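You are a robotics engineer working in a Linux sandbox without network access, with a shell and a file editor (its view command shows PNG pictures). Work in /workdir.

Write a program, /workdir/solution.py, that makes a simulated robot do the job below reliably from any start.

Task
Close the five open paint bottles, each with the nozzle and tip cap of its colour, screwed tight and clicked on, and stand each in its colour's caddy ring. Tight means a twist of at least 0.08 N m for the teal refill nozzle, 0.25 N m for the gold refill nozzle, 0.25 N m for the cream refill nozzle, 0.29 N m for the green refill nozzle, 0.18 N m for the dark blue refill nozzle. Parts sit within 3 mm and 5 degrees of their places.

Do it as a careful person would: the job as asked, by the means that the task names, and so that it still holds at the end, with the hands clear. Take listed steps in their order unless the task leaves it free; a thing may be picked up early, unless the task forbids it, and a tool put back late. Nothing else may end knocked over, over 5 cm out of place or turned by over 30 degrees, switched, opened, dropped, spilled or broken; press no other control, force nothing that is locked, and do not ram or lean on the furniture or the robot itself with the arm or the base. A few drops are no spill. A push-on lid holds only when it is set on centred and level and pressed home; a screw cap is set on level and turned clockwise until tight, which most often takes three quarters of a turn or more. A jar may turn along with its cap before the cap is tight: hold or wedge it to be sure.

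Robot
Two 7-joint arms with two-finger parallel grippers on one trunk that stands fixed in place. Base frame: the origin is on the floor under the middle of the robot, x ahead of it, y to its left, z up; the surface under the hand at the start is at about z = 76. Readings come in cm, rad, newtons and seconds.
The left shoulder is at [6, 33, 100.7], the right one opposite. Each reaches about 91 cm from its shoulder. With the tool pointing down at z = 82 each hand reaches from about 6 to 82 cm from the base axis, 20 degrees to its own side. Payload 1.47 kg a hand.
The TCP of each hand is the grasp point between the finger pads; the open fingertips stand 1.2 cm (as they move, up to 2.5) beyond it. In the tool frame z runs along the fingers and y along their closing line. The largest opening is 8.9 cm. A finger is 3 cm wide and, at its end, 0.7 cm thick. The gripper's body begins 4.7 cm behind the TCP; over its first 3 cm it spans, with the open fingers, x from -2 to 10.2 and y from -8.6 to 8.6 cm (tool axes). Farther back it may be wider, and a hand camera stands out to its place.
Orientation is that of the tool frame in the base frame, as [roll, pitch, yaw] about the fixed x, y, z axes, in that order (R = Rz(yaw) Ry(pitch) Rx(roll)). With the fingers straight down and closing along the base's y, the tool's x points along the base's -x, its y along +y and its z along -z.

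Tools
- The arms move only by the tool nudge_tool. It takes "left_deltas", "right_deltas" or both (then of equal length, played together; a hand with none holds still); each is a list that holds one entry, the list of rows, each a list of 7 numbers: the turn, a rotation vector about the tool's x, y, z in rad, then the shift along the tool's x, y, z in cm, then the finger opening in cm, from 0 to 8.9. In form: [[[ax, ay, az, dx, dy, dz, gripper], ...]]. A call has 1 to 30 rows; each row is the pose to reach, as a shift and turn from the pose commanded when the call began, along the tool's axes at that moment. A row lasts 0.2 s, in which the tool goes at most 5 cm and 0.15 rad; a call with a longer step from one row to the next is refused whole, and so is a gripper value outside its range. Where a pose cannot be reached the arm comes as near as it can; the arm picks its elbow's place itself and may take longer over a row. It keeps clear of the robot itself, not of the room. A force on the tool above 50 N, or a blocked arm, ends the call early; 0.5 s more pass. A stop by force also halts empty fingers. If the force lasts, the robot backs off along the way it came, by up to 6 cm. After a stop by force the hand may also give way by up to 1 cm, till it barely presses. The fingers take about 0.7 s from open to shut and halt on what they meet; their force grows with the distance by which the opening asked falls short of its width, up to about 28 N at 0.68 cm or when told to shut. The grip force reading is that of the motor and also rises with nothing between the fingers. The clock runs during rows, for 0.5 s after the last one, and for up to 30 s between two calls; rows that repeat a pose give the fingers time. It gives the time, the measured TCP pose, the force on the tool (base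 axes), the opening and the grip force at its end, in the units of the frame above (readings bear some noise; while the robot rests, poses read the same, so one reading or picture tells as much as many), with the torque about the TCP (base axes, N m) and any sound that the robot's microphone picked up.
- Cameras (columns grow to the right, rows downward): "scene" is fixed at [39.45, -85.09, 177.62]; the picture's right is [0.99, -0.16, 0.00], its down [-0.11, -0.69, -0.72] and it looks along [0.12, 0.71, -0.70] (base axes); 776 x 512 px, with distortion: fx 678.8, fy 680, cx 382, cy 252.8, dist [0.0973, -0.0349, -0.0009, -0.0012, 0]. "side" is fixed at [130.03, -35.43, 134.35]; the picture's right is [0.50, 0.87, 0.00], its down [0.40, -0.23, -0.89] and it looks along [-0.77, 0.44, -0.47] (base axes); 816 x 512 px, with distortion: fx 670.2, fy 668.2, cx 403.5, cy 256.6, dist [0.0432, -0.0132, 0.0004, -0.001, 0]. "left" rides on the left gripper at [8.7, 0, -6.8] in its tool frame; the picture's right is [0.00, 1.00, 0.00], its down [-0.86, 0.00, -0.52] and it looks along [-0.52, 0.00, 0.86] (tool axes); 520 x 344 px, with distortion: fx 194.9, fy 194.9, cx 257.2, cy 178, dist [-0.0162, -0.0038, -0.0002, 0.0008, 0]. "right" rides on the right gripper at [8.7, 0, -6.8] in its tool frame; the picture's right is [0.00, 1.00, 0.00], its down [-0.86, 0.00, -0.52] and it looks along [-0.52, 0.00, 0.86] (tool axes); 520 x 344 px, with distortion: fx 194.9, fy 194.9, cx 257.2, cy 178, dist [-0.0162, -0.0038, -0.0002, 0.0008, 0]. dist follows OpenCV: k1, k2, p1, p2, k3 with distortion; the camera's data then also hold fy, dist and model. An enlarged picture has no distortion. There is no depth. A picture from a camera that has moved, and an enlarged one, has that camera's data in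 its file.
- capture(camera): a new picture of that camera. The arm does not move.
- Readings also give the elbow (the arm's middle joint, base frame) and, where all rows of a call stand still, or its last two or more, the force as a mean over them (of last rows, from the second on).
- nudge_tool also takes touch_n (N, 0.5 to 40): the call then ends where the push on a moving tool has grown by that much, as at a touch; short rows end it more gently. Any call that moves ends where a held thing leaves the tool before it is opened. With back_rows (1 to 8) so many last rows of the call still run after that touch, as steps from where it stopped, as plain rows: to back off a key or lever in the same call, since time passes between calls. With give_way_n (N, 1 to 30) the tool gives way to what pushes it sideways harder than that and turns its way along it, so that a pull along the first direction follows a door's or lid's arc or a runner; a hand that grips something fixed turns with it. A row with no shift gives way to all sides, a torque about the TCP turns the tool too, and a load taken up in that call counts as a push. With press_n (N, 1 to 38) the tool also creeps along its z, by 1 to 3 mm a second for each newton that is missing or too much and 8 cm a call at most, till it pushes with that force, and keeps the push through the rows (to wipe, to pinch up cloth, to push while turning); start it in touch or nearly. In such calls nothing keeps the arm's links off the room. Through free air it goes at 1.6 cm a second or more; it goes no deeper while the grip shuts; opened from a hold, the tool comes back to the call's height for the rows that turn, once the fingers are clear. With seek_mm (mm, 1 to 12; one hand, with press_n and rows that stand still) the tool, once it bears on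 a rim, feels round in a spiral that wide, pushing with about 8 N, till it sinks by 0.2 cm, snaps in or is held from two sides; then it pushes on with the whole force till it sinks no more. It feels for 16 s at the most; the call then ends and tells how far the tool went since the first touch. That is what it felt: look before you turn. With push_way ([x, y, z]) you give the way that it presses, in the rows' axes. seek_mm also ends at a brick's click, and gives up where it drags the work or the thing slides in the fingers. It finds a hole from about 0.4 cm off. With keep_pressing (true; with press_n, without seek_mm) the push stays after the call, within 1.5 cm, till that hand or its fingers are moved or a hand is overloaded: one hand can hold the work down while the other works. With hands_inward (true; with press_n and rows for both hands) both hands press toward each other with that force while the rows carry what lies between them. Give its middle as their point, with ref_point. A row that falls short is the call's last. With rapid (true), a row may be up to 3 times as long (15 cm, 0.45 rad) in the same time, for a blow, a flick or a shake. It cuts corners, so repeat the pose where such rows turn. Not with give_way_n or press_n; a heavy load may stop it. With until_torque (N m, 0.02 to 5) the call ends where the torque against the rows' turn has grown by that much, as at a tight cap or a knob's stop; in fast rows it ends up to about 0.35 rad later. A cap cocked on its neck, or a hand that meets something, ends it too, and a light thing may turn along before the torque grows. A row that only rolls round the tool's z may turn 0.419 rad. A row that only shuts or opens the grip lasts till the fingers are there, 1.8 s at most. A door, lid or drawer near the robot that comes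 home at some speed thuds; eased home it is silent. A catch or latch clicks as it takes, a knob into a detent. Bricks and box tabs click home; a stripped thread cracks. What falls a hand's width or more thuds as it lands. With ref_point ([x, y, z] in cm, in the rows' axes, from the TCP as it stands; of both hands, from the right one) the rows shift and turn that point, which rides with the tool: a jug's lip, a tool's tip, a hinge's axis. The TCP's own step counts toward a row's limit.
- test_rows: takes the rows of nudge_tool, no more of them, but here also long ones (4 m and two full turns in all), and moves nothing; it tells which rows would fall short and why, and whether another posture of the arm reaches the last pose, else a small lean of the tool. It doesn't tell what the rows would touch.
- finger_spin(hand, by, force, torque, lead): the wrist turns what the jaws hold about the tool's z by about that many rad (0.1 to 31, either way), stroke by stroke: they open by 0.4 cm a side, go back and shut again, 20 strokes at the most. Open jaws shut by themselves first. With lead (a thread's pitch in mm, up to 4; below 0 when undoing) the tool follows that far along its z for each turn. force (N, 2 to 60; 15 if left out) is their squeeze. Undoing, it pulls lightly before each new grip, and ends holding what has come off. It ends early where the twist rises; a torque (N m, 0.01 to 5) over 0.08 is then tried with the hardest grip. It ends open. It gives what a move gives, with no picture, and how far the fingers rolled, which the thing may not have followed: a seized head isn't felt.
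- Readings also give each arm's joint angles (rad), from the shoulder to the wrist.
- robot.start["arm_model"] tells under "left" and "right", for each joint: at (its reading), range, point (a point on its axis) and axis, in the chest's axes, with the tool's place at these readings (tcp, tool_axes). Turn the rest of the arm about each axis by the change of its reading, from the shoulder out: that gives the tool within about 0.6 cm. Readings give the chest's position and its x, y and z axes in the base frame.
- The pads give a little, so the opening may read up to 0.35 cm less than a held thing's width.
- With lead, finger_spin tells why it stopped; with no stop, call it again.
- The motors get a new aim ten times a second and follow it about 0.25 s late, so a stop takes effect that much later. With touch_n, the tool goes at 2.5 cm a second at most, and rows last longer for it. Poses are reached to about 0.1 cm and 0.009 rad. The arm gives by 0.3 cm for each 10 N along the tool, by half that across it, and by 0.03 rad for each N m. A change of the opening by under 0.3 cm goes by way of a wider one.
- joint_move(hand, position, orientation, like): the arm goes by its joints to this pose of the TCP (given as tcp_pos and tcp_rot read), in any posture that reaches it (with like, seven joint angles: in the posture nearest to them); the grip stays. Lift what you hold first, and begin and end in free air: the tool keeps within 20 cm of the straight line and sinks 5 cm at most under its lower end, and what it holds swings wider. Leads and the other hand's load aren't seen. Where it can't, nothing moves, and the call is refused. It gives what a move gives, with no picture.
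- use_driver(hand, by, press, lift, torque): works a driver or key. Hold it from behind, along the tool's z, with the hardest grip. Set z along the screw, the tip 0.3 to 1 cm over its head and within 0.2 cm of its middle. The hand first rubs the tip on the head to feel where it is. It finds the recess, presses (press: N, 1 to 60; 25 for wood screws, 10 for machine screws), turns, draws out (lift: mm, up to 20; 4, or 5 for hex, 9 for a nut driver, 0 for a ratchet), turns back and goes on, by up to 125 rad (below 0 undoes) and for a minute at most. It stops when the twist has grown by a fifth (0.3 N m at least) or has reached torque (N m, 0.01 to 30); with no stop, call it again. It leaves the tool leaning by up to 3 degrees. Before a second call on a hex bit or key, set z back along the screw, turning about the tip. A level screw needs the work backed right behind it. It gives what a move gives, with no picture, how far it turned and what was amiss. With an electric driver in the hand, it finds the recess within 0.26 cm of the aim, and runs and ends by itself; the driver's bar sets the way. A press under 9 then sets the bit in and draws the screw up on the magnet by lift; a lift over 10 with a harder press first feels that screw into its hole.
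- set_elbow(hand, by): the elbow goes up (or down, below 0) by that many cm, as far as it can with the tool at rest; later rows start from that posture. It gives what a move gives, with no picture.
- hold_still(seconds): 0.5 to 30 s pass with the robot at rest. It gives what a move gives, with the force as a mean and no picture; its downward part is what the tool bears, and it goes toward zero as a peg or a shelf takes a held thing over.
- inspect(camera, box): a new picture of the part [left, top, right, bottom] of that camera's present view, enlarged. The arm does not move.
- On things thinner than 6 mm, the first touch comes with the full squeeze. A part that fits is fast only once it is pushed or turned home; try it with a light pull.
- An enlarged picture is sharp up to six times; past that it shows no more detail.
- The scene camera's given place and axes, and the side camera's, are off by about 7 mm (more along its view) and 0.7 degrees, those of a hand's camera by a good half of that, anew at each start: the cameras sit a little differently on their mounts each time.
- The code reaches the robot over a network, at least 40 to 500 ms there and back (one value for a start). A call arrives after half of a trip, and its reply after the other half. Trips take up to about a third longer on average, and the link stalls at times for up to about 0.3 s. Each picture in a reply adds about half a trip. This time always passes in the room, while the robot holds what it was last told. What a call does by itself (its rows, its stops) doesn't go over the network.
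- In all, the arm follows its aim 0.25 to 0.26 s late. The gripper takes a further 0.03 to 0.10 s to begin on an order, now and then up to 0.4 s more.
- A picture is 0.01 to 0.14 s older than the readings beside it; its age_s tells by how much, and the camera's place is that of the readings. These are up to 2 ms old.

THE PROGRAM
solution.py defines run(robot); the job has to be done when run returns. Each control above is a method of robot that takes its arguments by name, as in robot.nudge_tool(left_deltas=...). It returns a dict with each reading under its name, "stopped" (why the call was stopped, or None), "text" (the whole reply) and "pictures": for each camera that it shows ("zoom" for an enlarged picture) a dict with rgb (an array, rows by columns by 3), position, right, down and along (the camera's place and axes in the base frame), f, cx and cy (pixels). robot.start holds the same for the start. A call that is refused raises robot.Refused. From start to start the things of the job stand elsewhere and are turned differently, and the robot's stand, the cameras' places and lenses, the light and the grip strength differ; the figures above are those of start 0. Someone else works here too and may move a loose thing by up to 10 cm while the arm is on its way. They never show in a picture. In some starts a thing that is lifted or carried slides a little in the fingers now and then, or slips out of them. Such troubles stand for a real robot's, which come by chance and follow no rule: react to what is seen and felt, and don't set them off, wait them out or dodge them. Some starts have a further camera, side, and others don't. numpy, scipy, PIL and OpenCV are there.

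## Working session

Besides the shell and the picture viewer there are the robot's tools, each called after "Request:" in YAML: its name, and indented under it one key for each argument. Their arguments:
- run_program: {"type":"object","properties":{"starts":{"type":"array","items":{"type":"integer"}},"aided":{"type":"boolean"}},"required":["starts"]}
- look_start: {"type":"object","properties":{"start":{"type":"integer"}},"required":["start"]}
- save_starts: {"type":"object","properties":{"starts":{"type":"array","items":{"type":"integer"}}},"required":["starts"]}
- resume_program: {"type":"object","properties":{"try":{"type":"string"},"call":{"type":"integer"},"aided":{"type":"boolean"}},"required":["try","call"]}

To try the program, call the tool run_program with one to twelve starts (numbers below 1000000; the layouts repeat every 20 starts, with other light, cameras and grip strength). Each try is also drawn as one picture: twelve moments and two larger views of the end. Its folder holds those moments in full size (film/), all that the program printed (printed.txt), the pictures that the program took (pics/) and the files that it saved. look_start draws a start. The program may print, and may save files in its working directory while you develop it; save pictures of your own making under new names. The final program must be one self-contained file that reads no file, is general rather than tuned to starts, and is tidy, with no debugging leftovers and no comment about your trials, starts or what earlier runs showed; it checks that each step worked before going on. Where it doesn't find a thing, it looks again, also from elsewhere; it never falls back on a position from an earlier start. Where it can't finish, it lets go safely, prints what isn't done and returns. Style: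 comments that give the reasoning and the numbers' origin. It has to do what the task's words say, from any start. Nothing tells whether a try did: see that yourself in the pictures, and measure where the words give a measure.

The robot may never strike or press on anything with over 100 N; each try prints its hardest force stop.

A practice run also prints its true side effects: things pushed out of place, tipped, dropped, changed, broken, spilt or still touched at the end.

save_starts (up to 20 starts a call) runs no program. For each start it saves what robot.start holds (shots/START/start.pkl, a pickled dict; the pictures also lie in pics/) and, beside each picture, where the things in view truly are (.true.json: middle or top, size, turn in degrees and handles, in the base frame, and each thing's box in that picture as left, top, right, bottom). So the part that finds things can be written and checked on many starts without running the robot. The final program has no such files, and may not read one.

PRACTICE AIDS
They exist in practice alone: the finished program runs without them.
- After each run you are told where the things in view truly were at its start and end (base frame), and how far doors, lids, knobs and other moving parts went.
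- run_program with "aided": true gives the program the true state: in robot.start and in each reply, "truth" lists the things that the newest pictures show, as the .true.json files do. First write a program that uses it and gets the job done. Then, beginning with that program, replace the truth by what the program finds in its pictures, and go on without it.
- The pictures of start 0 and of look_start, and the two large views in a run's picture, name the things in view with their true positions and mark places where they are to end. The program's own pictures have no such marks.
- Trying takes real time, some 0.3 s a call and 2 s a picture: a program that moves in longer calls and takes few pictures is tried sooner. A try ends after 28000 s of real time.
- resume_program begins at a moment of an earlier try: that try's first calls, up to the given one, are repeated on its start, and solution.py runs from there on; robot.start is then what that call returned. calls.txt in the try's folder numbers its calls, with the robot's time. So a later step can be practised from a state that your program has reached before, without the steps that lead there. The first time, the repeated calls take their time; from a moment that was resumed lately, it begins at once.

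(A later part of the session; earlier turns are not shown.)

```bash
cd /workdir && cat src/60_plan.py
```

```text
# ---------------------------------------------------------------- planning

# For each part: the radius where the pads touch, the stretch of the axis they may touch, the heights
# tried for their lowest corner, and how much wider than the part the fingers open.
GRIPS = {'bottle': (2.14, (.3, 9.3), (2.5, 4, 5.5, 7), 2.6),
         'nozzle': (1.28, (.05, 1.35), (-.2, .25, .6), 1.7),
         'cap': (.61, (.05, 2), (.5, .8, 1.2), 1.7)}
# Angles between the tool's axis and the part's that are tried.
LEANS, FINE_LEANS = np.radians([0, 15, 30, 45, 60, 75, 90, 100, 120, 135, 150]), np.radians(np.arange(0, 163, 6))
# A hand takes its last look from this far off, where its camera has the whole part in view.
STANDOFF = 8.
# The room that the fingers keep from what was measured from close by, and that a hand keeps on its way.
MARGIN, CLEARANCE = .25, 1.5
# An easy grasp costs 1.5 to 3; above this, a finger or a joint has little to spare.
AWKWARD = 4
# The rounds of the search for a grasp: the leans, the room to rise, the margin, and the cost that ends it.
TIERS = [(LEANS, 1.2, MARGIN, AWKWARD - 1), (FINE_LEANS, .3, .08, 3 * AWKWARD), (FINE_LEANS, 0, -.15, 0)]
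# How much each joint's motion counts; a roll of the wrist sweeps little room.
JOINT_WEIGHTS = [1, 1, 1, 1, 1, 1, .5]
# The pole in the robot's middle and the columns that its arms stand on.
TRUNK = [upright_box([0, 0], 0, 12, 14, 0, 200)] + [upright_box([6, y], 0, 13, 13, 0, 106) for y in (33, -33)]


def other_hand(hand):
    return HANDS[hand == 'left']


def padded(gap, margin=MARGIN):
    """The gripper's spheres, with a margin for errors; the pads, whose size is best known, need less."""
    balls = gripper_balls(gap)
    balls[:, 3] += margin * np.where(np.arange(len(balls)) < PAD_BALLS, .4, 1)
    return balls


def pad_corners(*gaps):
    return np.array([(x, y * (gap / 2 + .35), fingertip(gap) - z, .1)
                     for gap in gaps for x in (-1.6, 1.6) for y in (-1, 1) for z in (0, 4)])


def tightness(floor, rest):
    """The cost of little room; inf where there is none."""
    return np.where((floor > 0) & (rest > 0), .03 / (np.abs(floor) + .1) + .4 / (np.abs(rest) + .2), np.inf)


def aim(R, held, goal):
    """The tool pose nearest to R that brings a thing, given in the tool frame, to the pose of `goal`."""
    R = swing(R @ held.axis, goal.axis) @ R
    return goal.foot - R @ held.foot, R


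class Sweep:
    """The obstacle that a gripper is while it points down and turns about its axis."""

    def __init__(self, tcp, gap):
        balls = gripper_balls(gap)
        self.tcp, self.section = tcp, Balls(np.c_[norm(balls[:, :2]), 0 * balls[:, 0], -balls[:, 2], balls[:, 3]])

    def bounds(self):
        return self.tcp + 9 * UP, 15.

    def distance(self, X):
        X = X - self.tcp
        return self.section.distance(np.c_[norm(X[:, :2]), 0 * X[:, 0], X[:, 2]])


class Grips:
    """Ways for a thing to lie between the pads: its foot and axis in the tool frame, and their worth."""

    def __init__(self, thing, kind, leans, lows=None, cramped=False):
        radius, band, usual, spare = GRIPS[kind]
        self.width, self.opening, base = 2 * radius, 2 * radius + (1.2 if cramped else spare), thing.parts[kind]
        tip, enough = fingertip(self.width), .25 + .4 * radius
        lows = [low for low in lows or usual if low > 0 or not base]
        if thing.tilt > 30 and not base:
            # What lies can be gripped from its foot end too, with the pads reaching past the foot.
            lows += list(np.arange(-4.2, min(lows), enough * 7 / len(leans)))
        lean, low, aside = combinations(np.unique([leans, -leans]), lows, np.arange(-3, 3, enough / 4))
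        axis = np.c_[np.sin(lean), 0 * lean, -np.cos(lean)]
        lowest = np.min(axis @ pad_corners(self.width)[:, :3].T, 1)
        foot = axis * (lowest - low - base)[:, None] + np.cross([0, -1, 0], axis) * aside[:, None]
        # A grip is worth more the longer the line of contact is and the farther inside the pad it lies.
        X = foot[:, None] + axis[:, None] * (base + np.linspace(*band, 30))[:, None]
        inset = np.minimum(1.6 - np.abs(X[..., 0]), 2 - np.abs(X[..., 2] - tip + 2))
        worth = np.clip(inset / enough, 0, 1).mean(1) * np.ptp(band) / min(np.ptp(band), 2.6)
        keep = np.flatnonzero(worth > (.15 if cramped else .22))
        balls = padded(self.opening)
        keep = keep[np.all(thing.copy(foot[keep, None], axis[keep, None]).distance(balls[:, :3]) > balls[:, 3], 1)]
        self.foot, self.axis, self.lean, self.low = foot[keep], axis[keep], lean[keep], low[keep]
        # A camera that looks along the part's axis sees neither its tilt nor what lies under it.
        glancing = ramp(norm(np.cross(unit(X[keep, 15] - CAMERA_AT), self.axis)), .5, .25)
        # A cap's foot should stick out to be seen, and a bottle held by its collar has little room to slide.
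        drawback = ramp(self.low, .8, .2) if kind == 'cap' else .4 * (kind != thing.kind)
        off_centre = np.abs(X[keep, :, 0]).min(1)
        self.cost = 1.5 * (1 - np.minimum(worth[keep], 1)) + .05 * off_centre + .5 * glancing + drawback

    def select(self, index):
        for name in ('foot', 'axis', 'lean', 'low', 'cost'):
            setattr(self, name, getattr(self, name)[index])

    def thin_out(self, usable):
        """Keep the best usable grip for each lean and height."""
        chosen = {}
        for i in np.argsort(np.where(usable, self.cost, np.inf))[:usable.sum()]:
            chosen.setdefault((self.lean[i], self.low[i]), i)
        self.select(list(chosen.values()))


class Pinches(Grips):
    """Grips on the two ends of a lying cap. What rolls tends to stop against a step, and that leaves
    no room for a finger at its side. One that lies askew there is pinched across its diagonal."""

    def __init__(self, cap):
        # Half-way between its length and its diagonal, which is at 0.5 rad to its axis.
        self.width, self.opening, radius = 2.35, 3.5, cap.shape.radius
        # `inside` and `low` tell how far the cap's middle lies within the pads' edge and their tips.
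        end, skew, edge, inside, self.low = combinations(
            [-1, 1], [-.5, 0, .5], [-1, 1], [-.1, .1, .3, .7, 1.3], [0, .2, .35])
        self.axis, self.lean = end[:, None] * heading(np.pi / 2 + skew), end * np.pi / 2
        middle = np.c_[edge * (1.6 - inside), 0 * end, fingertip(self.width) - self.low]
        self.foot = middle - self.axis * cap.height / 2
        self.cost = 2 + np.abs(skew) - 1.5 * ramp(inside, -radius, radius) * ramp(self.low, -radius, radius)
        self.select((skew == 0) | (np.minimum(inside, self.low + .1) > .2))

    def thin_out(self, usable):
        self.select(usable)


def tool_poses(foot, axis, thing):
    """For things that lie so in the tool frame: the tool's poses, all round `thing`'s axis."""
    level, across = np.cross(UP, thing.axis) + [0, 1e-4, 0], axis[..., 1:2] * [1, 0, 0] + [0, 1, 0]
    R = frame(thing.axis, level) @ rotation(UP * TURNS[:, None]) @ inverse(frame(axis, across))[..., None, :, :]
    return thing.foot - apply(R, foot[..., None, :]), R


class Grasp:
    """A hand, the thing's pose in its frame, and the tool's axes and the arm's posture at the thing.
    Where it holds a bottle for screwing, `turner` gives the other tool's axes and that arm's posture."""

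    def __init__(self, cost, hand, held, grips, R, q, turner=None):
        self.cost, self.hand, self.held, self.R, self.q = cost, hand, held, R, q
        self.width, self.opening, self.turner = grips.width, grips.opening, turner


def ease(pickups):
    """The cost of the easiest of the ways to lift a thing."""
    return min([99] + [cost.min() for _, _, hands in pickups for cost, _ in hands.values()])


def best_first(grasps):
    return sorted((grasp for grasp in grasps if np.isfinite(grasp.cost)), key=lambda grasp: grasp.cost)


class Planner:
    """Chooses grasps, places and paths that are in reach and keep clear of everything known."""

    def __init__(self, body, world):
        self.body, self.world = body, world
        # Chance costs up to this size keep a second attempt from repeating the first.
        self.variety, self.chance = 0., np.random.default_rng(0)

    def arm_room(self, hand, q, without=(), extra=()):
        """The room round the arm's links, and between the hand and the rest of the robot."""
        arm = self.body.arms[hand]
        balls = arm_balls(arm, q)
        outer = carried(np.array([[0, 0, -2, 5.], [9.3, 0, -8.1, 2.5], [0, 0, -10, 6]]), *arm.forward(q)[:2])
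        apart = norm(outer[..., None, :3] - balls[..., None, 5:, :3]) - outer[..., None, 3] - balls[..., None, 5:, 3]
        outer = np.concatenate([outer, balls[..., :5, :]], -2)
        trunk = np.min([box.distance(outer[..., :3]) - outer[..., 3] for box in TRUNK], (0, -1))
        return np.min([*self.world.room(balls, without, extra), trunk, apart.min((-1, -2))], 0) - .8

    def reach(self, hand, p, R, cost, without=(), extra=(), hover=None):
        """Add the strain of the best posture to the cost of each pose; also gives the postures.
        `hover` is the shift to where the hand comes from, which has to be in reach as well."""
        arm = self.body.arms[hand]
        # The wrist, 27 cm behind the TCP, gets no farther than 76 cm from the shoulder.
        some = np.isfinite(cost) & (norm(p - 27 * R[..., 2] - arm.shoulder) < 76)
        total, postures = np.full(cost.shape, np.inf), np.zeros(cost.shape + (7,))
        if some.any():
            q, strain = arm.postures(p[some], R[some])
            found = np.isfinite(strain)
            if found.any():
                strain[found] += tightness(9, self.arm_room(hand, q[found], without, extra))
            total[some], postures[some] = cost[some] + strain.min(1), q[np.arange(len(q)), strain.argmin(1)]
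            if hover is not None:
                q, reached = arm.follow(postures[some], (p + hover)[some][:, None], R[some][:, None])
                total[some] += np.where(reached, arm.stretch(q[:, 0]), np.inf)
        return total + self.variety * self.chance.random(total.shape), postures

    def tool_room(self, balls, p, R, without, extra=()):
        """The world's room round these spheres of the tool; a few hundred poses at a time spare memory."""
        rooms = [self.world.room(carried(balls, p[k:k + 300], R[k:k + 300]), without, extra)
                 for k in range(0, len(p), 300)]
        return np.concatenate(rooms, 1) if rooms else np.zeros((2, 0))

    def fits(self, balls, p, R, without):
        """Whether these spheres of the tool are free at each pose; it must not point upward."""
        fit = (R[..., 2, 2] < .3) & (p[..., 2] + np.min(R[..., 2, :] @ balls[:, :3].T - balls[:, 3], -1) > TABLE)
        fit[fit] = self.tool_room(balls, p[fit], R[fit], without).min(0) > 0
        return fit

    def access(self, p, R, width, opening, lift, without, extra=(), margin=MARGIN):
        """The cost of gripping at these poses: coming in open along the tool's axis, and lifting."""
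        cost, some = np.full(p.shape[:-1], np.inf), self.fits(pad_corners(width, opening), p, R, without)
        if some.any():
            p, R = p[some][:, None], R[some][:, None]
            P = np.concatenate([p - np.outer([0, .2, .5, 1], STANDOFF) * R[..., 2], p + lift * UP], 1)
            floor, rest = self.tool_room(padded(opening, margin), P, R, without, extra)
            # A steep tool is stiffer toward the table and keeps the wrist away from other things.
            cost[some] = tightness(floor.min(1), rest.min(1)) + .25 * np.arccos(-R[:, 0, 2, 2].clip(-1, 1)) ** 2
        return cost

    def pickups(self, thing, extra=()):
        """The ways to lift a thing. For each part that can be gripped: the grips, the tool's axes for
        each grip and each turn round the thing, and for each hand the costs and postures of these.
        Where none is easy, more grips are tried, with a slim margin and hardly any room to rise. Where
        there is none at all, the errors of measurement may be to blame: the hand then has to feel its way."""
        found = []
        for leans, lift, margin, enough in TIERS:
            cramped = margin < MARGIN
            choices = [Grips(thing, kind, leans, cramped=cramped)
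                       for kind in thing.parts if kind == thing.kind or kind == 'nozzle']
            if cramped and thing.kind == 'cap' and thing.tilt > 30:
                choices.append(Pinches(thing))
            for grips in choices:
                size, poses = (grips.width, grips.opening), tool_poses(grips.foot, grips.axis, thing)
                fit = self.fits(pad_corners(*size), *poses, [thing])
                if cramped:
                    fit[fit] = self.fits(padded(grips.opening, margin + .1), *(a[fit] for a in poses), [thing])
                grips.thin_out(fit.any(1))
                if len(grips.cost):
                    p, R = tool_poses(grips.foot, grips.axis, thing)
                    cost = grips.cost[:, None] + self.access(p, R, *size, lift, [thing], extra, margin)
                    cost += 3 * (MARGIN - margin)
                    found.append((grips, R, {hand: self.reach(hand, p, R, cost, [thing], extra, -STANDOFF * R[..., 2])
                                             for hand in HANDS}))
            if ease(found) < enough:
                break
        return found

    def grasps(self, thing, goal, lift, pickups=None):
        """Grasps with which one hand can both take a thing and bring it to the goal, best first."""
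        found = []
        for grips, R, hands in self.pickups(thing) if pickups is None else pickups:
            index = np.flatnonzero(np.any([np.isfinite(cost).any(1) for cost, _ in hands.values()], 0))
            if not len(index):
                continue
            poses = tool_poses(grips.foot[index], grips.axis[index], goal)
            access = self.access(*poses, grips.width, grips.opening, lift, [thing])
            for hand, (start, q0) in hands.items():
                start, q0 = start[index], q0[index]
                end = np.where(np.isfinite(start).any(1, keepdims=True), access, np.inf)
                end, q1 = self.reach(hand, *poses, end, [thing], hover=lift * UP)
                # Postures that are close together make for a short and simple carry.
                apart = norm((q0[:, :, None] - q1[:, None]) * JOINT_WEIGHTS)
                cost = start + np.min(end[:, None] + .3 * apart, 2)
                for i, j in zip(*np.unravel_index(np.argsort(cost, None)[:12], cost.shape)):
                    held = thing.copy(grips.foot[index[i]], grips.axis[index[i]])
                    found.append(Grasp(cost[i, j], hand, held, grips, R[index[i], j], q0[i, j]))
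        return best_first(found)

    def deliveries(self, hand, goal, lift, opening):
        """Tool poses and postures that bring what the hand holds to the goal, best first."""
        held = self.body.load[hand]
        p, R = tool_poses(held.foot, held.axis, goal)
        cost, q = self.reach(hand, p, R, self.access(p, R, self.body.gap(hand), opening, lift, ()), hover=lift * UP)
        cost += .3 * norm((q - self.body.posture(hand)) * JOINT_WEIGHTS)
        return [(p[i], R[i], q[i]) for i in np.argsort(cost)[:np.isfinite(cost).sum()]]

    def vises(self, bottle, without):
        """Grasps that hold a standing bottle by its side while the other hand turns above it, best first."""
        grips = Grips(bottle, 'bottle', np.radians([45, 52, 60, 68, 78, 84, 90]), (1.5, 2.2, 2.9, 3.6, 4.3, 5, 6))
        grips.thin_out(grips.cost < 1)
        # The turning hand's TCP ends 13.8 cm over the bottle's foot, and its fingers open to 4.3 cm.
        found, sweep = [], Sweep(bottle.at(13.8), 4.3)
        # There is little room between the table and the turning hand, and it is the same all round.
        balls = carried(padded(grips.opening), *(pose[:, 0] for pose in tool_poses(grips.foot, grips.axis, bottle)))
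        room = sweep.distance(balls[..., :3].reshape(-1, 3)).reshape(balls.shape[:2])
        room = np.minimum(room, balls[..., 2] - bottle.foot[2])
        grips.select(np.argsort(grips.cost + tightness(9, np.min(room - balls[..., 3], 1)))[:10])
        p, R = tool_poses(grips.foot, grips.axis, bottle)
        above = tool_axes(TURNS, 0.)
        turning = carried(padded(4.), bottle.at(14.) + 0 * above[:, 0], above)
        cost = tightness(9, self.world.room(turning, without)[1].min())
        access = cost + self.access(p, R, grips.width, grips.opening, 0, without, [sweep])
        for hand in HANDS:
            turner = other_hand(hand)
            strain, q = self.reach(turner, bottle.at(20.) + 0 * above[:, 0], above, np.zeros(len(above)), without)
            k = np.argmin(strain + np.abs(q[:, 6] + .6 * self.body.arms[turner].side))
            if np.isfinite(strain[k]):
                arm = Balls(arm_balls(self.body.arms[turner], q[k]) + [0, 0, -3, 3])
                cost, postures = self.reach(hand, p, R, access + strain[k] + grips.cost[:, None], without, [sweep, arm])
                for i, j in zip(*np.unravel_index(np.argsort(cost, None)[:8], cost.shape)):
                    held = bottle.copy(grips.foot[i], grips.axis[i])
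                    found.append(Grasp(cost[i, j], hand, held, grips, R[i, j], postures[i, j], (above[k], q[k])))
        return best_first(found)

    def free_spots(self, thing, near, yaw=None):
        """Poses on the mat with room all round, standing or lying toward `yaw`; best first and 6 cm apart."""
        world, pose = self.world, self.world.resting(thing, self.world.mat.middle, yaw)[-1]
        # Both hands reach this part of the table from above.
        X = np.column_stack(combinations(np.arange(34, 70), np.arange(-35, 36), world.mat.top))
        ends = X[:, None] + np.outer([-.5, 0, .5], pose.axis * [1, 1, 0] * thing.height)
        edge = np.min([box.inset(ends) * (1 if box is world.mat else -1) for box in world.floors], (0, 2))
        # Low things are less in the way than bottles.
        others = world.loose([thing])
        room = np.min([other.distance(ends + 2 * UP) + 3 * (other.height < 5) for other in others], (0, 2))
        free = (edge > 3.5) & (room > 6.5)
        X = X[free][np.argsort((.2 * norm(X[:, :2] - near) - np.minimum(room, 12))[free])]
        spots = []
        while len(X) and len(spots) < 3:
            spots.append(world.resting(thing, X[0], yaw)[-1])
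            X = X[norm(X - X[0]) > 6]
        return spots

    def obstacles(self, hand):
        """The other arm as it stands, with what it carries."""
        other = other_hand(hand)
        gripper, arm = self.body.balls(other)
        return [Balls(gripper), Balls(arm + [0, 0, 0, 1])] + ([self.body.held(other)] if self.body.load[other] else [])

    def lookouts(self, hand, X):
        """Tool poses and postures from which the hand's camera sees the points X well, best first."""
        centre, obstacles = X.mean(0), self.obstacles(hand)
        yaw, dip, distance, roll, off = combinations(
            TURNS, np.radians([5, 15, 30, 45]), [24, 32], [0, np.pi], np.radians([0, 25]))
        # The camera sees freely from along the tool's axis to some 35 degrees toward the fingers.
        R = tool_axes(yaw, np.pi / 2 - dip + off * np.cos(roll), roll)
        eye = centre - distance[:, None] * (heading(yaw) * np.cos(dip)[:, None] - UP * np.sin(dip)[:, None])
        p = eye - R @ CAMERA_AT
        gripper, arm = self.body.balls(other_hand(hand))
        blocking = np.r_[gripper, arm, self.world.balls()]
        blocking = blocking[np.all(cdist(blocking[:, :3], X) > blocking[:, 3:], 1)]
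        unseen = hidden(eye, X, blocking)
        for wall in self.world.walls + self.body.pads(other_hand(hand)):
            unseen |= wall.hides(eye[:, None], X)
        # The working hand's own camera gives no depth, and hardly shows a tilt in the plane of its pads.
        (tcp, axes), sides = self.body.pose(other_hand(hand)), unit(eye - centre)
        alike = 2 * (sides @ unit(tcp + axes @ CAMERA_AT - centre)) ** 2 - 1.5 * np.abs(sides @ axes[:, 1])
        balls = carried(padded(self.body.gap(hand)), p, R)
        low = np.maximum(TABLE + 17 - np.min(balls[..., 2] - balls[..., 3], -1), 0)
        cost = (6 * unseen.mean(1) + alike + distance / 20 + dip + low / 8
                + tightness(*(room - 2 for room in self.world.room(balls, (), obstacles))))
        cost, q = self.reach(hand, p, R, cost, (), obstacles)
        return [(p[i], R[i], q[i]) for i in np.argsort(cost)[:np.isfinite(cost).sum()]]

    def room_along(self, hand, q, P, R):
        """The room to spare at each pose, for the arm, the gripper and its load."""
        load, obstacles = self.body.load[hand], self.obstacles(hand)
        balls = np.r_[padded(self.body.gap(hand)), load.balls() if load else NO_BALLS]
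        return np.min([*self.world.room(carried(balls, P, R), (), obstacles), self.arm_room(hand, q, (), obstacles)], 0)

    def route(self, hand, p1, R1, q1, ahead, clearance):
        """Legs that take the hand to a pose from which it can go on through the poses `ahead`, or None.
        A leg is (p, R, long way round, None) for a straight move or (p, R, False, q) for a joint move.
        The hand goes up, across and down. A stretched arm has to draw in to rise, and the way
        in between two bottles of the caddy is from the front."""
        (p0, _), shoulder = self.body.pose(hand), self.body.arms[hand].shoulder
        pulls = [[0 * UP, 10 * unit((shoulder - p) * [1, 1, 0]), [-8, 0, 0]] for p in (p0, p1)]
        heights = [0, 12, 18, 24, 30, 38]
        if self.body.load[hand]:
            # A load may also make for the mat's middle line, and has finer heights to choose from.
            mat, heights = self.world.mat, [0, 9, 13, 17, 21, 25, 30, 38]
            for p, shifts in zip((p0, p1), pulls):
                shifts.insert(1, mat.axes[:, 1] * np.clip((mat.middle - p) @ mat.axes[:, 1], -10, 10))
        pulls, task = np.array(pulls), (hand, p1, R1, q1, ahead, clearance)
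        return self.best_route(*task, heights, *pulls[:, :-1]) or self.best_route(*task, [0, 15, 21, 27, 34], *pulls)

    def hazard(self, hand, P, R):
        """The cost of what a fall might do along each way. It grows with the load's height, most of
        all within 10 cm of the mat's edge, from where it could roll off the table."""
        load, mat = self.body.load[hand], self.world.mat
        if not load:
            return 0
        balls = carried(load.balls(), P, R)
        X, height = balls[..., :3].mean(-2), np.min(balls[..., 2] - balls[..., 3], -1) - TABLE
        danger = height * (1 + 3 * ramp(mat.inset(X), 10, 0))
        # 40 cm at a height of 10 cm over the middle of the mat count as much as a detour of that length.
        return np.sum(danger[:, 1:] * norm(np.diff(X, axis=1)), 1) / 400

    def best_route(self, hand, p1, R1, q1, ahead, clearance, heights, pulls0, pulls1):
        """The best route among those at these heights, with these sideways shifts at its two ends."""
        arm, load = self.body.arms[hand], self.body.load[hand]
        (p0, R0), q0, axis = self.body.pose(hand), self.body.posture(hand), load.axis if load else UP
        ahead = ahead or (p1[None], R1[None])
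        q1, reached = arm.follow(q1, p1[None], R1[None])
        if not reached:
            return None
        q1 = q1[0]
        # The way need not have more room than its ends have.
        ends = self.room_along(hand, np.array([q0, q1]), np.array([p0, p1]), np.array([R0, R1]))
        need = min(clearance, ends.min() - .15)

        z, i, j, long = combinations(heights, range(len(pulls0)), range(len(pulls1)), [0, 1])
        a, b = (p + UP * np.maximum(TABLE + z - p[2], 0)[:, None] for p in (p0, p1))
        a, b = a + pulls0[i], b + pulls1[j]
        Ra, Rb, few = np.tile(R0, (len(a), 1, 1)), np.tile(R1, (len(a), 1, 1)), np.linspace(0, 1, 6)[1:]
        rise, fall = between(p0 + 0 * a, Ra, a, Ra, few), between(b, Rb, p1 + 0 * b, Rb, few)
        across = between(a, Ra, b, Rb, np.linspace(0, 1, 21)[1:], axis, long)
        length = (norm(a - p0) + norm(b - a) + norm(p1 - b)) / 40 + .1 * (norm(a - p0) > 0) + .1 * (norm(p1 - b) > 0)

        def judge(q, P, R, ok):
            """Add the cost of little room and of the last posture to the ways that are still possible."""
            onward, goes = arm.follow(q[:, -1], *ahead)
            cost, ok = np.full(len(q), np.inf), ok & goes
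            if ok.any():
                room = self.room_along(hand, q[ok], P[ok], R[ok])
                free = (room.min(1) > need) & (self.arm_room(hand, onward[ok], (), self.obstacles(hand)).min(1) > -.3)
                cost[ok] = (arm.strain(q[ok, -1]) + arm.strain(onward[ok, -1]) + arm.stretch(q[ok]).max(1)
                            + np.mean(3 - room.clip(0, 3), 1) + self.hazard(hand, P[ok], R[ok])
                            + np.where(free, 0, np.inf))
            return cost

        P, R = (np.concatenate(parts, 1) for parts in zip(rise, across, fall))
        q, ok = arm.follow(q0 + 0 * a[:, :1], P, R)
        straight = length + .5 * long + judge(q, P, R, ok)

        # A joint move is fast and its path is not known exactly, so it stays above the open bottles.
        q_rise, rises = arm.follow(q0 + 0 * a[:, :1], *rise)
        q_fall, falls = arm.follow(q1 + 0 * a[:, :1], *between(p1 + 0 * b, Rb, b, Rb, few))
        qa, qb = q_rise[:, -1], q_fall[:, -1]
        q = np.concatenate([q_rise, qa[:, None] + np.linspace(0, 1, 25)[:, None] * (qb - qa)[:, None],
                            q_fall[:, -2::-1], np.tile(q1, (len(a), 1, 1))], 1)
        P, R = arm.forward(q)[:2]
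        outline = np.r_[gripper_balls(self.body.gap(hand)), load.balls() if load else NO_BALLS]
        bottom = np.min(carried(outline, P[:, 5:30], R[:, 5:30]) @ [0, 0, 1, -1], (1, 2))
        length += (norm(np.diff(P[:, 5:30], axis=1)).sum(1) - norm(b - a)) / 40
        ok = rises & falls & (long == 0) & (bottom > TABLE + 15)
        # What is carried swings wide in a joint move, so that is the last choice for it.
        jointed = length + (3 if load else .3) + judge(q, P, R, ok)

        cost = np.array([straight, jointed])
        by_joints, k = np.unravel_index(cost.argmin(), cost.shape)
        if np.isinf(cost.min()):
            return None
        return ([(a[k], R0, False, None)] * bool(norm(a[k] - p0) > .5)
                + [(b[k], R1, bool(long[k]), qb[k] if by_joints else None)]
                + [(p1, R1, False, None)] * bool(norm(b[k] - p1) > 0))

    def headroom(self, hand):
        """How far the hand can rise: from 3 mm up to 1.2 cm, which lifts a part over the mat's edge."""
        (p, R), lifts = self.body.pose(hand), np.linspace(0, 1.2, 5)
        room = self.world.room(carried(padded(self.body.gap(hand)), p + np.outer(lifts, UP), R))[1]
        return max(.3, lifts[np.minimum.accumulate(room) >= min(room[0], 0)].max())

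    def way_out(self, hand):
        """The shift that takes the hand out of a tight place: back along its axis, or up, or between."""
        (p, R), q = self.body.pose(hand), self.body.posture(hand)
        ways = unit([-R[:, 2], UP, UP - R[:, 2], -R[:, 2] * [1, 1, 0] + .05 * UP])
        lengths = np.arange(0, 12.1, 1.5)
        P, axes = p + ways[:, None] * lengths[:, None], np.tile(R, (len(ways), len(lengths), 1, 1))
        arm = self.body.arms[hand]
        path, _ = arm.follow(q + 0 * ways[:, :1], P, axes)
        room = self.room_along(hand, path, P, axes)
        reached = (norm(arm.forward(path)[0] - P) < .15) & (path[..., 3] > min(.5, q[3] - .01))
        safe = np.minimum.accumulate(np.where(reached, room, -9), 1)
        score = np.minimum(room, 2) - .03 * lengths + 8 * np.minimum(safe - min(room[0, 0], .2), 0)
        score[0] += .05
        i, j = np.unravel_index(score[:, 1:].argmax(), score[:, 1:].shape)
        return ways[i] * lengths[j + 1]
```

```bash
cd /workdir && cat src/30_vision.py src/45_world.py
```

```text
# ---------------------------------------------------------------- measuring in pictures


def ramp(x, low, high):
    return np.clip((x - low) / (high - low), 0, 1)


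def tones(rgb):
    """Log red/green, log blue/green and log brightness; the offset tames noise in the dark."""
    L = np.log(rgb + 10)
    return np.stack([L[..., 0] - L[..., 1], L[..., 2] - L[..., 1], L.mean(-1)], -1)


def likeness(colour, tone, lit=False):
    """0 to 1: how well tones, taken relative to the grey table, match a colour. Shade and gloss move
    a colour along a ray from grey, so each test is a wedge round the ray of that paint or plastic.
    Shaded cream looks like wood, so `lit` asks for cream that is about as bright as the table."""
    red, blue, light = tone[..., 0], tone[..., 1], tone[..., 2]
    if colour == 'teal':
        return ramp(-red, .2, .5) * ramp(np.abs(blue - .08), .4, .2)
    if colour == 'green':
        return ramp(-blue, .2, .5) * ramp(-red, .06, .22)
    if colour == 'gold':
        return ramp(-blue, .33, .55) * ramp(red, .12, .25) * ramp(-blue - 1.3 * red, -.04, .14)
    if colour == 'cream':
        hue = ramp(-blue, .09, .17) * ramp(-blue, .42, .3) * ramp(red, -.02, .05) * ramp(red + .1 * light, .27, .2)
        return hue * ramp(light, -.5, -.05) if lit else hue
    dark = ramp(-light, .5, 1.) * ramp(red, -.35, -.15)
    return dark * (ramp(blue, -.05, .12) if colour == 'dark blue' else ramp(blue, -.45, -.2))


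class PoseError:
    """Shift (cm) and turn (rad) of a camera from where it is said to be, in its own axes."""

    def __init__(self, shift, turn):
        self.value, self.doubt = np.zeros(6), np.r_[shift, turn, turn, turn]


class View:
    """An undistorted picture of a hand's camera, with the robot's state when it was taken."""

    def __init__(self, picture, hand, gap, mount, stance, tools, body, pads, walls):
        self.rgb = cv2.GaussianBlur(np.ascontiguousarray(picture['rgb']), (0, 0), .6)
        self.origin = np.array(picture['position'], float)
        self.axes = Rotation.from_matrix(np.array([picture[k] for k in ('right', 'down', 'along')]).T).as_matrix()
        self.f, self.centre = picture['f'], np.array([picture['cx'], picture['cy']])
        self.size = np.array(self.rgb.shape[1::-1])
        self.hand, self.gap, self.mount, self.stance, self.tools = hand, gap, mount, stance, tools
        self.pads, self.walls = pads, walls
        depth = (body[:, :3] - self.origin) @ self.axes[:, 2]
        margin = self.f * (2 * body[:, 3:] + 1) / np.maximum(depth, .01)[:, None]
        framed = np.abs(self.pixels(body[:, :3]) - self.size / 2) < self.size / 2 + margin
        self.body = body[(depth > 0) & framed.all(1)]
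        # Exposure and white balance change from picture to picture; table and mat are the grey card.
        tone = tones(np.float32(self.rgb[::5, ::5])).reshape(-1, 3)
        self.grey = np.float32([0, 0, 5.05])
        for width in (.3, .15):
            grey = tone[(np.abs(tone - self.grey) < [width, width, .8]).all(1)]
            if len(grey) > 200:
                self.grey = np.median(grey, 0)

    def camera(self):
        """The camera's place and axes, corrected for the errors of its mount and of the arm's stance."""
        error = self.mount.value + self.stance.value
        return self.origin + self.axes @ error[:3], self.axes @ rotation(error[3:])

    def pixels(self, X):
        eye, axes = self.camera()
        X = (X - eye) @ axes
        return self.centre + self.f * X[..., :2] / np.maximum(X[..., 2:], .01)

    def shows(self, X, balls=NO_BALLS):
        """Whether points are in the picture, and not behind the robot, a wall or one of the spheres."""
        uv, eye = self.pixels(X), self.camera()[0]
        seen = ((uv > 2) & (uv < self.size - 3)).all(-1)
        seen[seen] = ~hidden(eye, X[seen], np.r_[self.body, balls])
        for wall in self.pads + self.walls:
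            seen &= ~wall.hides(eye, X)
        return seen

    def sample(self, uv):
        return np.float32(cv2.remap(self.rgb, np.float32(uv), None, cv2.INTER_LINEAR, borderMode=cv2.BORDER_REPLICATE))

    def matches(self, colours, rgb, lit=False):
        tone = tones(rgb) - self.grey
        # Cream in full light is overexposed, which bleaches it to pale yellow.
        bleached = (rgb[..., 0] > 249) & (rgb[..., 1] > 235) & (rgb[..., 2] < 238)
        return [np.maximum(likeness(colour, tone, lit), bleached & (colour == 'cream')) for colour in colours]

    def place(self, thing):
        """The thing in the base frame at the time of the picture, and the axes its pose is given in."""
        p, R = self.tools[thing.hand] if thing.hand else (np.zeros(3), np.eye(3))
        return thing.copy(p + R @ thing.foot, R @ thing.axis), R


class Edges:
    """What one view says about a thing: along each normal of its expected contour, where edges are."""

    def __init__(self, thing, view, reach, others):
        held, (thing, own_axes), (eye, axes) = bool(thing.hand), view.place(thing), view.camera()
        self.count = 0
        if not (np.abs(view.pixels(thing.at([0, thing.height / 2, thing.height])) / view.size - .5) < .6).all(1).any():
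            return
        X, across, black = thing.contour(eye)
        seen = view.shows(X + .05 * across, others)
        X, across, black = X[seen], across[seen], black[seen]
        self.count, self.share = len(X), seen.mean()
        if not self.count:
            return
        local, normal = (X - eye) @ axes, across @ axes
        gain = view.f / local[:, 2:] / norm(normal[:, :2])[:, None]
        self.scale = view.f / local[:, 2].mean()
        # Pixels along the normal for each cm and rad that the thing, or the camera, moves.
        self.by_thing = gain * np.c_[across @ own_axes, np.cross(X - thing.middle, across) @ own_axes]
        self.by_camera = -gain * np.c_[normal, np.cross(local, normal)]
        span = int(max(reach, .2) * self.scale) + 9
        self.offsets = np.arange(-span, span + 1.)
        uv = view.pixels(X)[:, None] + self.offsets[:, None] * unit(normal[:, None, :2])
        rgb = view.sample(uv)
        shaded, coloured = view.matches(('black', thing.colour), rgb)
        # Between the fingers it may be too dark for any colour.
        inside = np.where(black[:, None], shaded, np.maximum(coloured, .6 * held * shaded))
        # Shadows change brightness alone, so a change of hue counts threefold.
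        change = np.gradient(rgb, axis=1)
        slope = norm(3 * change - 2 * change.mean(-1, keepdims=True)) + 1e-3
        peak = (slope / ndimage.maximum_filter1d(slope, 5, axis=1)) ** 4
        # Seen along its axis, a thing's glossy wall mirrors the table and loses its own colour.
        glancing = ramp(norm(np.cross(unit(X - eye), thing.axis)), .45, .25)
        within = np.maximum(ndimage.maximum_filter1d(inside, 5, axis=1, origin=2), .7 * glancing[:, None])
        beyond = ndimage.minimum_filter1d(inside, 4, axis=1, origin=-2)
        # In deep shade all is dark; a dark thing then stands out by being darker still.
        dark = black | (thing.colour == 'dark blue')
        light = np.log(rgb.mean(-1) + 10)
        beyond[dark] *= ramp(np.roll(light, -3, 1) - np.roll(light, 3, 1), .5, .1)[dark]
        faint = np.minimum(12, 3 + .1 * rgb.mean(-1))
        # An edge is strong if it is clear of the grain and has the thing's colour on its inner side only.
        self.strength = peak * slope ** 2 / (slope ** 2 + faint ** 2) * (.1 + .9 * within * (1 - .85 * beyond))
        self.black, self.normal, self.around = black, unit(normal[:, :2]), light[:, span + 3 + int(.1 * self.scale)]

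    def nearest(self, expected, width):
        """The edge near the expected offset on each normal, and how far to trust it."""
        width = np.hypot(width * self.scale, 1.1)
        weight = self.strength * np.exp(-.5 * ((self.offsets - expected[:, None]) / width) ** 2)
        total = weight.sum(1) + 1e-6
        return weight @ self.offsets / total, total / (total + .4)

    def agreement(self):
        """0 to 1: how much of the contour has a fitting edge within a millimetre or so, beyond what the
        texture just outside would give by chance. The weakest side counts extra, for a straight edge of
        something else fits one or two sides only."""
        near = 1.1 + .06 * self.scale
        hits, chance = (self.strength[:, np.abs(self.offsets - shift) <= near].max(1) for shift in (0, 2 * near + 2.5))
        hits = np.maximum(hits - chance, 0)
        sides = np.maximum(self.normal @ heading(np.arange(8) * np.pi / 4)[:, :2].T, 0) ** 2
        sides = np.c_[sides, self.black]
        return hits.mean() ** .6 * np.min((hits @ sides + hits.mean()) / (sides.sum(0) + 1)) ** .4


def fit(things, views, reach, doubt, others=NO_BALLS, errors=()):
    """Move things till their contours and the pictures agree (least squares, coarse to fine).

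    `reach` is how far off (cm) the contours may be at first. `doubt` holds the prior's standard
    deviations for the shift (cm) and the turn (rad), along the axes the things' poses are given in.
    `errors` lists camera pose errors to solve for as well.
    """
    errors = list(dict.fromkeys(errors))
    slot = {error: 6 * (len(things) + i) + np.arange(6) for i, error in enumerate(errors)}
    doubts = np.broadcast_to(doubt, (len(things), 6))
    prior = 1 / np.concatenate([*doubts, *(error.doubt for error in errors)]) ** 2
    total = np.concatenate([0 * doubts.ravel(), *(error.value for error in errors)])
    for reach in (reach, reach / 2.5, reach / 6):
        rows = []
        for view in views:
            balls = [view.place(thing)[0].balls() for thing in things]
            for i, thing in enumerate(things):
                edges = Edges(thing, view, reach, np.concatenate([others, *balls[:i], *balls[i + 1:]]))
                if edges.count > 5:
                    slots = [slot[error] for error in (view.mount, view.stance) if error in slot]
                    rows.append((edges, np.concatenate([6 * i + np.arange(6), *slots]),
                                 np.hstack([edges.by_thing] + [edges.by_camera] * len(slots))))
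        step, swell = np.zeros(len(prior)), np.zeros(len(rows))
        for width in reach * np.array([.6, .5, .4, .3, .2, .15]):
            H, g = np.diag(prior), -prior * total
            for k, (edges, index, J) in enumerate(rows):
                expected = J @ step[index]
                offset, trust = edges.nearest(expected + swell[k], width)
                # Neighbouring edge points err together: 1.5 px each, and 0.4 mm for the outline itself.
                weight = trust / (1.5 ** 2 + (.04 * edges.scale) ** 2)
                # Blur and gloss swell or shrink a whole contour by a little; that says nothing of its pose.
                share = weight / (weight.sum() + 1 / (.3 + .02 * edges.scale) ** 2)
                swell[k] = share @ (offset - expected)
                weighted = (J - share @ J).T * weight
                H[np.ix_(index, index)] += weighted @ J
                g[index] += weighted @ offset
            step = np.linalg.solve(H, g)
        total += step
        for thing, change in zip(things, step.reshape(-1, 6)):
            middle, thing.axis = thing.middle + change[:3], rotation(change[3:]) @ thing.axis
            thing.foot = middle - thing.axis * thing.shape.height / 2
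        for error, index in slot.items():
            error.value = total[index]


def tint(thing, view, edges, others):
    """0 to 1: how well a thing, given in the base frame, has its colour."""
    marks = thing.at(thing.shape.marks)
    # Gloss runs along the axis, so look to either side of it too.
    aside = .35 * unit(np.cross(thing.axis, thing.foot - view.origin))
    marks = np.r_[marks, marks + aside, marks - aside]
    marks = marks[view.shows(marks, others)]
    if not len(marks) and thing.kind != 'nozzle':
        return .6
    own, doubtful = 0, 1
    if len(marks) and edges.black.mean() < .68:
        own = np.sort(view.matches([thing.colour], view.sample(view.pixels(marks)[None]), True), None)[-3:].mean()
        doubtful = ramp(view.grey[2] - np.median(edges.around), .3, .6)
    if thing.kind != 'nozzle' or not edges.black.any():
        return own
    # In the shade, or with only its collar in sight, a nozzle's colour is neither proved nor
    # disproved. It is then told from other dark things by a collar that is black all over.
    core = (thing.at([.3, .6])[:, None] + .8 * heading(TURNS[::2]) @ frame(thing.axis, aside).T).reshape(-1, 3)
    core = core[view.shows(core, others)]
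    if len(core) < 6:
        return max(own, .3 * doubtful)
    brightest = np.percentile(tones(view.sample(view.pixels(core)[None]))[..., 2], 90)
    return max(own, .6 * doubtful * ramp(np.percentile(edges.around[edges.black], 25) - brightest, .1, .5))


def rate(thing, views, fixed=NO_BALLS, beside=()):
    """How well contour and colour are borne out (0 to 1), and how many views' worth of it is in sight."""
    scores, shares = [], []
    for view in views:
        others = np.concatenate([fixed] + [view.place(other)[0].balls() for other in beside])
        edges = Edges(thing, view, 0, others)
        if edges.count > 5 and edges.share > .25:
            colour = 1 if thing.hand else tint(thing, view, edges, others)
            scores.append(edges.agreement() * (.15 + .85 * min(1, 1.3 * colour)))
            shares.append(edges.share)
    return (np.average(scores, weights=shares), sum(shares)) if shares else (0., 0.)


def groove(cap, view):
    """How clearly a dark line runs round a cap near its top, and near its foot. The groove, 0.45 cm from
    the closed end, is 6 to 15 % darker than the wall; it does not show in a view along the axis."""
    cap = view.place(cap)[0]
    side, h = np.cross(cap.axis, unit(view.origin - cap.middle)), np.arange(.15, 2.06, .02)
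    X = cap.at(h)[:, None] + cap.shape.radius * heading(np.linspace(-.8, .8, 13)) @ frame(cap.axis, side).T
    light = tones(view.sample(view.pixels(X)))[..., 2]
    valley = np.clip(np.minimum(light[:-8], light[8:]) - light[4:-4], 0, .15)
    seen = view.shows(X[4:-4].reshape(-1, 3)).reshape(valley.shape) & (norm(side) > .5)
    depth = np.mean(valley * seen, 1)
    return depth[h[4:-4] > 1.5].max(), depth[h[4:-4] < .7].max()
# ---------------------------------------------------------------- what is where

# How far a guessed pose may be off: shift and turn along x, y and z.
STANDING = [1, 1, .05, .001, .001, .001]
LYING = [1.5, 1.5, .05, .02, .02, .4]
LEANING = [.6, .6, .4, .2, .2, .2]
# Least rating at which a thing counts as seen: above the 0.2 that stray edges give, and highest for
# a cap, whose short outline many things fit.
SEEN = {'bottle': .22, 'nozzle': .25, 'cap': .45, 'ring': .25}
# Levels of belief, in units of that rating.
SURE, LIKELY = 1.3, .5


class World:
    """The things of the job, the surfaces they stand on, and all else that the arms must not touch."""
    # Where the map of clutter begins.
    CORNER = np.array([0, -100, TABLE])

    def __init__(self):
        self.things = {(kind, colour): Thing(kind, colour, [0, 0, 0]) for kind in SEEN for colour in COLOURS}
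        # Ghosts are places where a thing was sought in vain.
        self.lost, self.ghosts = set(self.things.values()), []
        self.mat = self.strip = self.base = self.board = self.samples = self.pegs = self.clutter = None

    @property
    def floors(self):
        return [box for box in (self.mat, self.strip, self.base) if box]

    @property
    def walls(self):
        return [box for box in (self.board, self.samples) if box]

    def loose(self, without=()):
        """The things whose place is known and that no hand carries."""
        return [thing for thing in self.things.values()
                if not thing.hand and thing not in self.lost and thing not in without]

    def put(self, thing, pose):
        thing.foot, thing.axis, thing.hand = pose.foot, pose.axis, None
        self.lost.discard(thing)

    def join(self, bottle, part, height):
        """From now on the part is one with the bottle."""
        bottle.parts[part.kind] = height
        del self.things[part.kind, part.colour]

    def seat(self, thing):
        """What a thing is to go on or in, and its pose there; None while that is not ready for it."""
        onto = self.things['ring' if thing.kind == 'bottle' else 'bottle', thing.colour]
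        ready = onto in self.loose() and (thing.kind != 'cap' or 'nozzle' in onto.parts)
        return (onto, thing.copy(onto.at(SEATS[thing.kind][0]), onto.axis)) if ready else None

    def seated(self, thing):
        """Whether a thing is on or in its seat, as near as a single measurement tells."""
        if thing not in self.loose() or not self.seat(thing):
            return False
        goal = self.seat(thing)[1]
        off = thing.foot - goal.foot
        if thing.kind == 'nozzle':
            # It may be anywhere along the thread.
            off[2] -= np.clip(off[2], SCREWED - SEATS['nozzle'][0], 0)
        # A bottle within 9 mm of its ring's middle can only be inside it.
        return norm(off) < (.9 if thing.kind == 'bottle' else .5) and norm(thing.axis - goal.axis) < .15

    def steady(self, bottle):
        """Whether a bottle stands upright with its whole foot on one level."""
        return bottle.tilt < 2 and not np.ptp(self.support(bottle.foot + 1.8 * heading(TURNS)))

    def balls(self, without=()):
        return np.concatenate([NO_BALLS] + [thing.balls() for thing in self.loose(without)])

    def support(self, X):
        """The height of the surface under points."""
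        return np.max([TABLE + 0 * X[..., 0]] + [np.where(box.inset(X) > 0, box.top, TABLE) for box in self.floors], 0)

    def resting(self, thing, middle, yaw=None):
        """Poses at rest under a point: standing, or lying with the top toward `yaw`. Near the edge of
        a floor there is one for each level."""
        shape = thing.shape
        tilt = 0. if yaw is None else shape.lying
        axis = np.sin(tilt) * heading(yaw or 0.) + np.cos(tilt) * UP
        x, y, _ = middle - axis * shape.height / 2
        levels = sorted(set(self.support(middle + 1.2 * heading(np.arange(8) * np.pi / 4))))
        rise = np.max(shape.outline @ [np.sin(tilt), -np.cos(tilt)])
        return [thing.copy([x, y, z + rise], axis) for z in levels]

    def anchored(self, thing):
        """A copy of a thing: as it was gripped, or exactly upright on its floor, if it is held or stands.
        Measurements start from this, or their errors would add up."""
        if thing.hand:
            return thing.gripped.copy()
        for pose in self.resting(thing, thing.middle):
            if thing.tilt < 2 and (abs(pose.foot[2] - thing.foot[2]) < .35 or thing.kind == 'ring'):
                return pose
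        return thing.copy()

    def room(self, balls, without=(), extra=()):
        """Least distance of each group of spheres from the floors, and (up to 4 cm) from everything else."""
        X, r = balls[..., :3].reshape(-1, 3), balls[..., 3].ravel()
        bottom = X[:, 2] - r
        floor, rest = bottom - TABLE, np.full(len(r), 4.)
        for box, gap in [(box, floor) for box in self.floors] + [(box, rest) for box in self.walls]:
            near = np.flatnonzero(bottom < box.top + 4)
            gap[near] = np.minimum(gap[near], box.distance(X[near]) - r[near])
        x, y, z = np.float32(X.T)
        reach = np.float32(r + 4)
        for thing in [*self.loose(without), *extra] + [self.pegs] * bool(self.pegs):
            centre, size = thing.bounds()
            centre = np.float32(centre)
            squared = (x - centre[0]) ** 2 + (y - centre[1]) ** 2 + (z - centre[2]) ** 2
            near = np.flatnonzero(squared < (reach + size) ** 2)
            if len(near):
                rest[near] = np.minimum(rest[near], thing.distance(X[near]) - r[near])
        if self.clutter is not None:
            cells = np.clip(np.int32(X - self.CORNER + .5), 0, np.array(self.clutter.shape) - 1)
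            rest = np.minimum(rest, self.clutter[tuple(cells.T)] - r)
        return floor.reshape(balls.shape[:-1]).min(-1), rest.reshape(balls.shape[:-1]).min(-1)

    def set_floors(self, top):
        """Find the mat, and the strip on it with its five pegs, 4.5 cm apart and 1.3 cm high."""
        self.mat = top.mat()
        self.strip = self.mat and top.strip(lambda X: (self.mat.inset(X) > 0) & (self.base.inset(X) < -1))
        if self.strip:
            feet = self.strip.middle + np.outer(np.arange(-9, 10, 4.5), self.strip.axes[:, 0])
            self.pegs = Balls(np.array([(*foot[:2], self.strip.top + h, .35) for foot in feet for h in (.35, 1.)]))

    def set_base(self):
        """The caddy's base plate, 31 by 7.6 cm, lies under the row of rings."""
        feet = np.array([self.things['ring', colour].foot for colour in COLOURS])
        x, y, _ = feet[-1] - feet[0]
        self.base = upright_box(feet.mean(0), np.arctan2(y, x), 31, 7.6, TABLE - 1, TABLE + MAT + CADDY_BASE)

    def set_samples(self, points):
        """Five finished bottles lie side by side on the board, 1 cm or more behind its edge. A box of
        their size leaves the hand more room at that edge than the scattered stereo points would."""
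        board = self.board
        on = points[(board.inset(points) > 1) & (np.abs(points[:, 2] - board.top - 3.5) < 1.5)]
        if len(on) > 300:
            across = np.median((on - board.middle) @ board.axes[:, 1])
            middle = board.middle + board.axes @ [-5, across, board.half[2] + 2.25]
            self.samples = Box(middle, board.axes, (18, 27, 4.5), .25)

    def set_clutter(self, points):
        """Keep the stereo points that belong to nothing known, as a map of distances in 1 cm cells."""
        known = [thing.distance(points) for thing in self.loose()] + [box.distance(points) for box in self.walls]
        points = points[(np.min(known, 0) > 2.5) & (points[:, 0] > 22)]
        counts = np.histogramdd(points - self.CORNER + .5, [np.arange(n + 1) for n in (120, 200, 60)])[0]
        # Mismatches give lone points; real edges give dozens within a cell's neighbourhood.
        solid = (counts > 0) & (27 * ndimage.uniform_filter(counts, 3) > 8)
        # Specks that stand alone are mismatches too: the edges of a cup or a box fill many more cells.
        groups = ndimage.label(ndimage.binary_dilation(solid, iterations=2))[0]
        solid &= np.bincount(groups[solid], minlength=groups.max() + 1)[groups] > 20
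        # A point is good to about 1 cm.
        self.clutter = np.float32(ndimage.distance_transform_edt(~solid) - 1) if solid.any() else None

    def best_views(self, views, place, count):
        others = self.balls()
        others = others[norm(others[:, :3] - place) > 6]
        views = [view for view in views if view.shows(place[None], others)[0]]
        return sorted(views, key=lambda view: norm(view.origin - place) / view.f)[:count]

    def belief(self, pose, views, thing):
        """A pose's rating in units of the least that counts as seen. It is less if little of it is in
        sight, if the thing was sought there in vain before or was last seen far from there, and
        nothing if it is inside something else."""
        score, share = rate(pose, views, self.balls([thing]))
        sound = pose.kind == 'ring' or self.room(pose.balls())[0] > -.55 and all(
            other.distance(pose.middle) > 0 or other.kind != 'ring' and pose.middle[2] > TABLE + 11
            for other in self.loose([thing]))
        failures = sum(ghost is thing and norm(place - pose.middle) < 1.5 for ghost, place in self.ghosts)
        far = thing.foot.any() and norm((pose.foot - thing.foot)[:2]) > 30
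        return sound * .7 ** (failures + far) * score / SEEN[pose.kind] * share / (share + 1)

    def refine(self, thing, guess, views):
        """The belief in the best pose near a guess, and that pose. One at rest is preferred to a free one."""
        others, free, reach = self.balls([thing]), guess.copy(), .3 + .3 * thing.shape.radius
        views = self.best_views(views, guess.middle, 10)
        for _ in range(2):
            fit([free], views, reach, LEANING, others)
        rated = [(.85 * self.belief(free, views, thing), free)]
        yaw, doubt = (None, STANDING) if free.tilt < 45 else (np.arctan2(free.axis[1], free.axis[0]), LYING)
        for pose in self.resting(thing, free.middle, yaw):
            fit([pose], views, reach, doubt, others)
            rated.append((self.belief(pose, views, thing), pose))
        return max(rated, key=lambda pair: pair[0])

    def search(self, thing, top, thorough):
        """The belief in the best pose of a lost thing, and that pose: where it was, on its seat, or
        where the top view suggests."""
        def allowed(places):
            # A bottle smears its colour over its surroundings, so these are searched last.
            taken = [other.distance(places) - (2.5 if other.kind == 'bottle' and not thorough else .6)
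                     for other in self.loose()]
            return np.min(taken + [6 - box.inset(places) for box in self.walls], 0) > 0

        others, seat = self.balls(), self.seat(thing)
        known = [thing] * bool(thing.foot.any()) + ([seat[1]] if seat else [])
        found = [(0, None)] + [self.refine(thing, pose, top.views) for pose in known]
        yaws = [None, *np.radians(np.arange(0, 360, 30))] if thorough else [None]
        # What the top view shows of a lying nozzle is its collar, 1 cm from its middle.
        offset = 1. * (thing.kind == 'nozzle')
        for place in top.guesses(thing.kind, thing.colour, allowed)[:14 if thorough else 4]:
            if max(belief for belief, _ in found) > SURE:
                break
            views = self.best_views(top.views, place + UP * thing.shape.height / 4, 4)
            poses = [pose for yaw in yaws
                     for pose in self.resting(thing, place if yaw is None else place + offset * heading(yaw), yaw)]
            for pose in poses:
                fit([pose], views, .45 + .4 * pose.shape.radius, LYING if pose.tilt > 45 else STANDING, others)
            poses.sort(key=lambda pose: -rate(pose, views, others)[0])
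            found += [self.refine(thing, pose, top.views) for pose in poses[:1 + 2 * thorough]]
        return max(found, key=lambda pair: pair[0])
```

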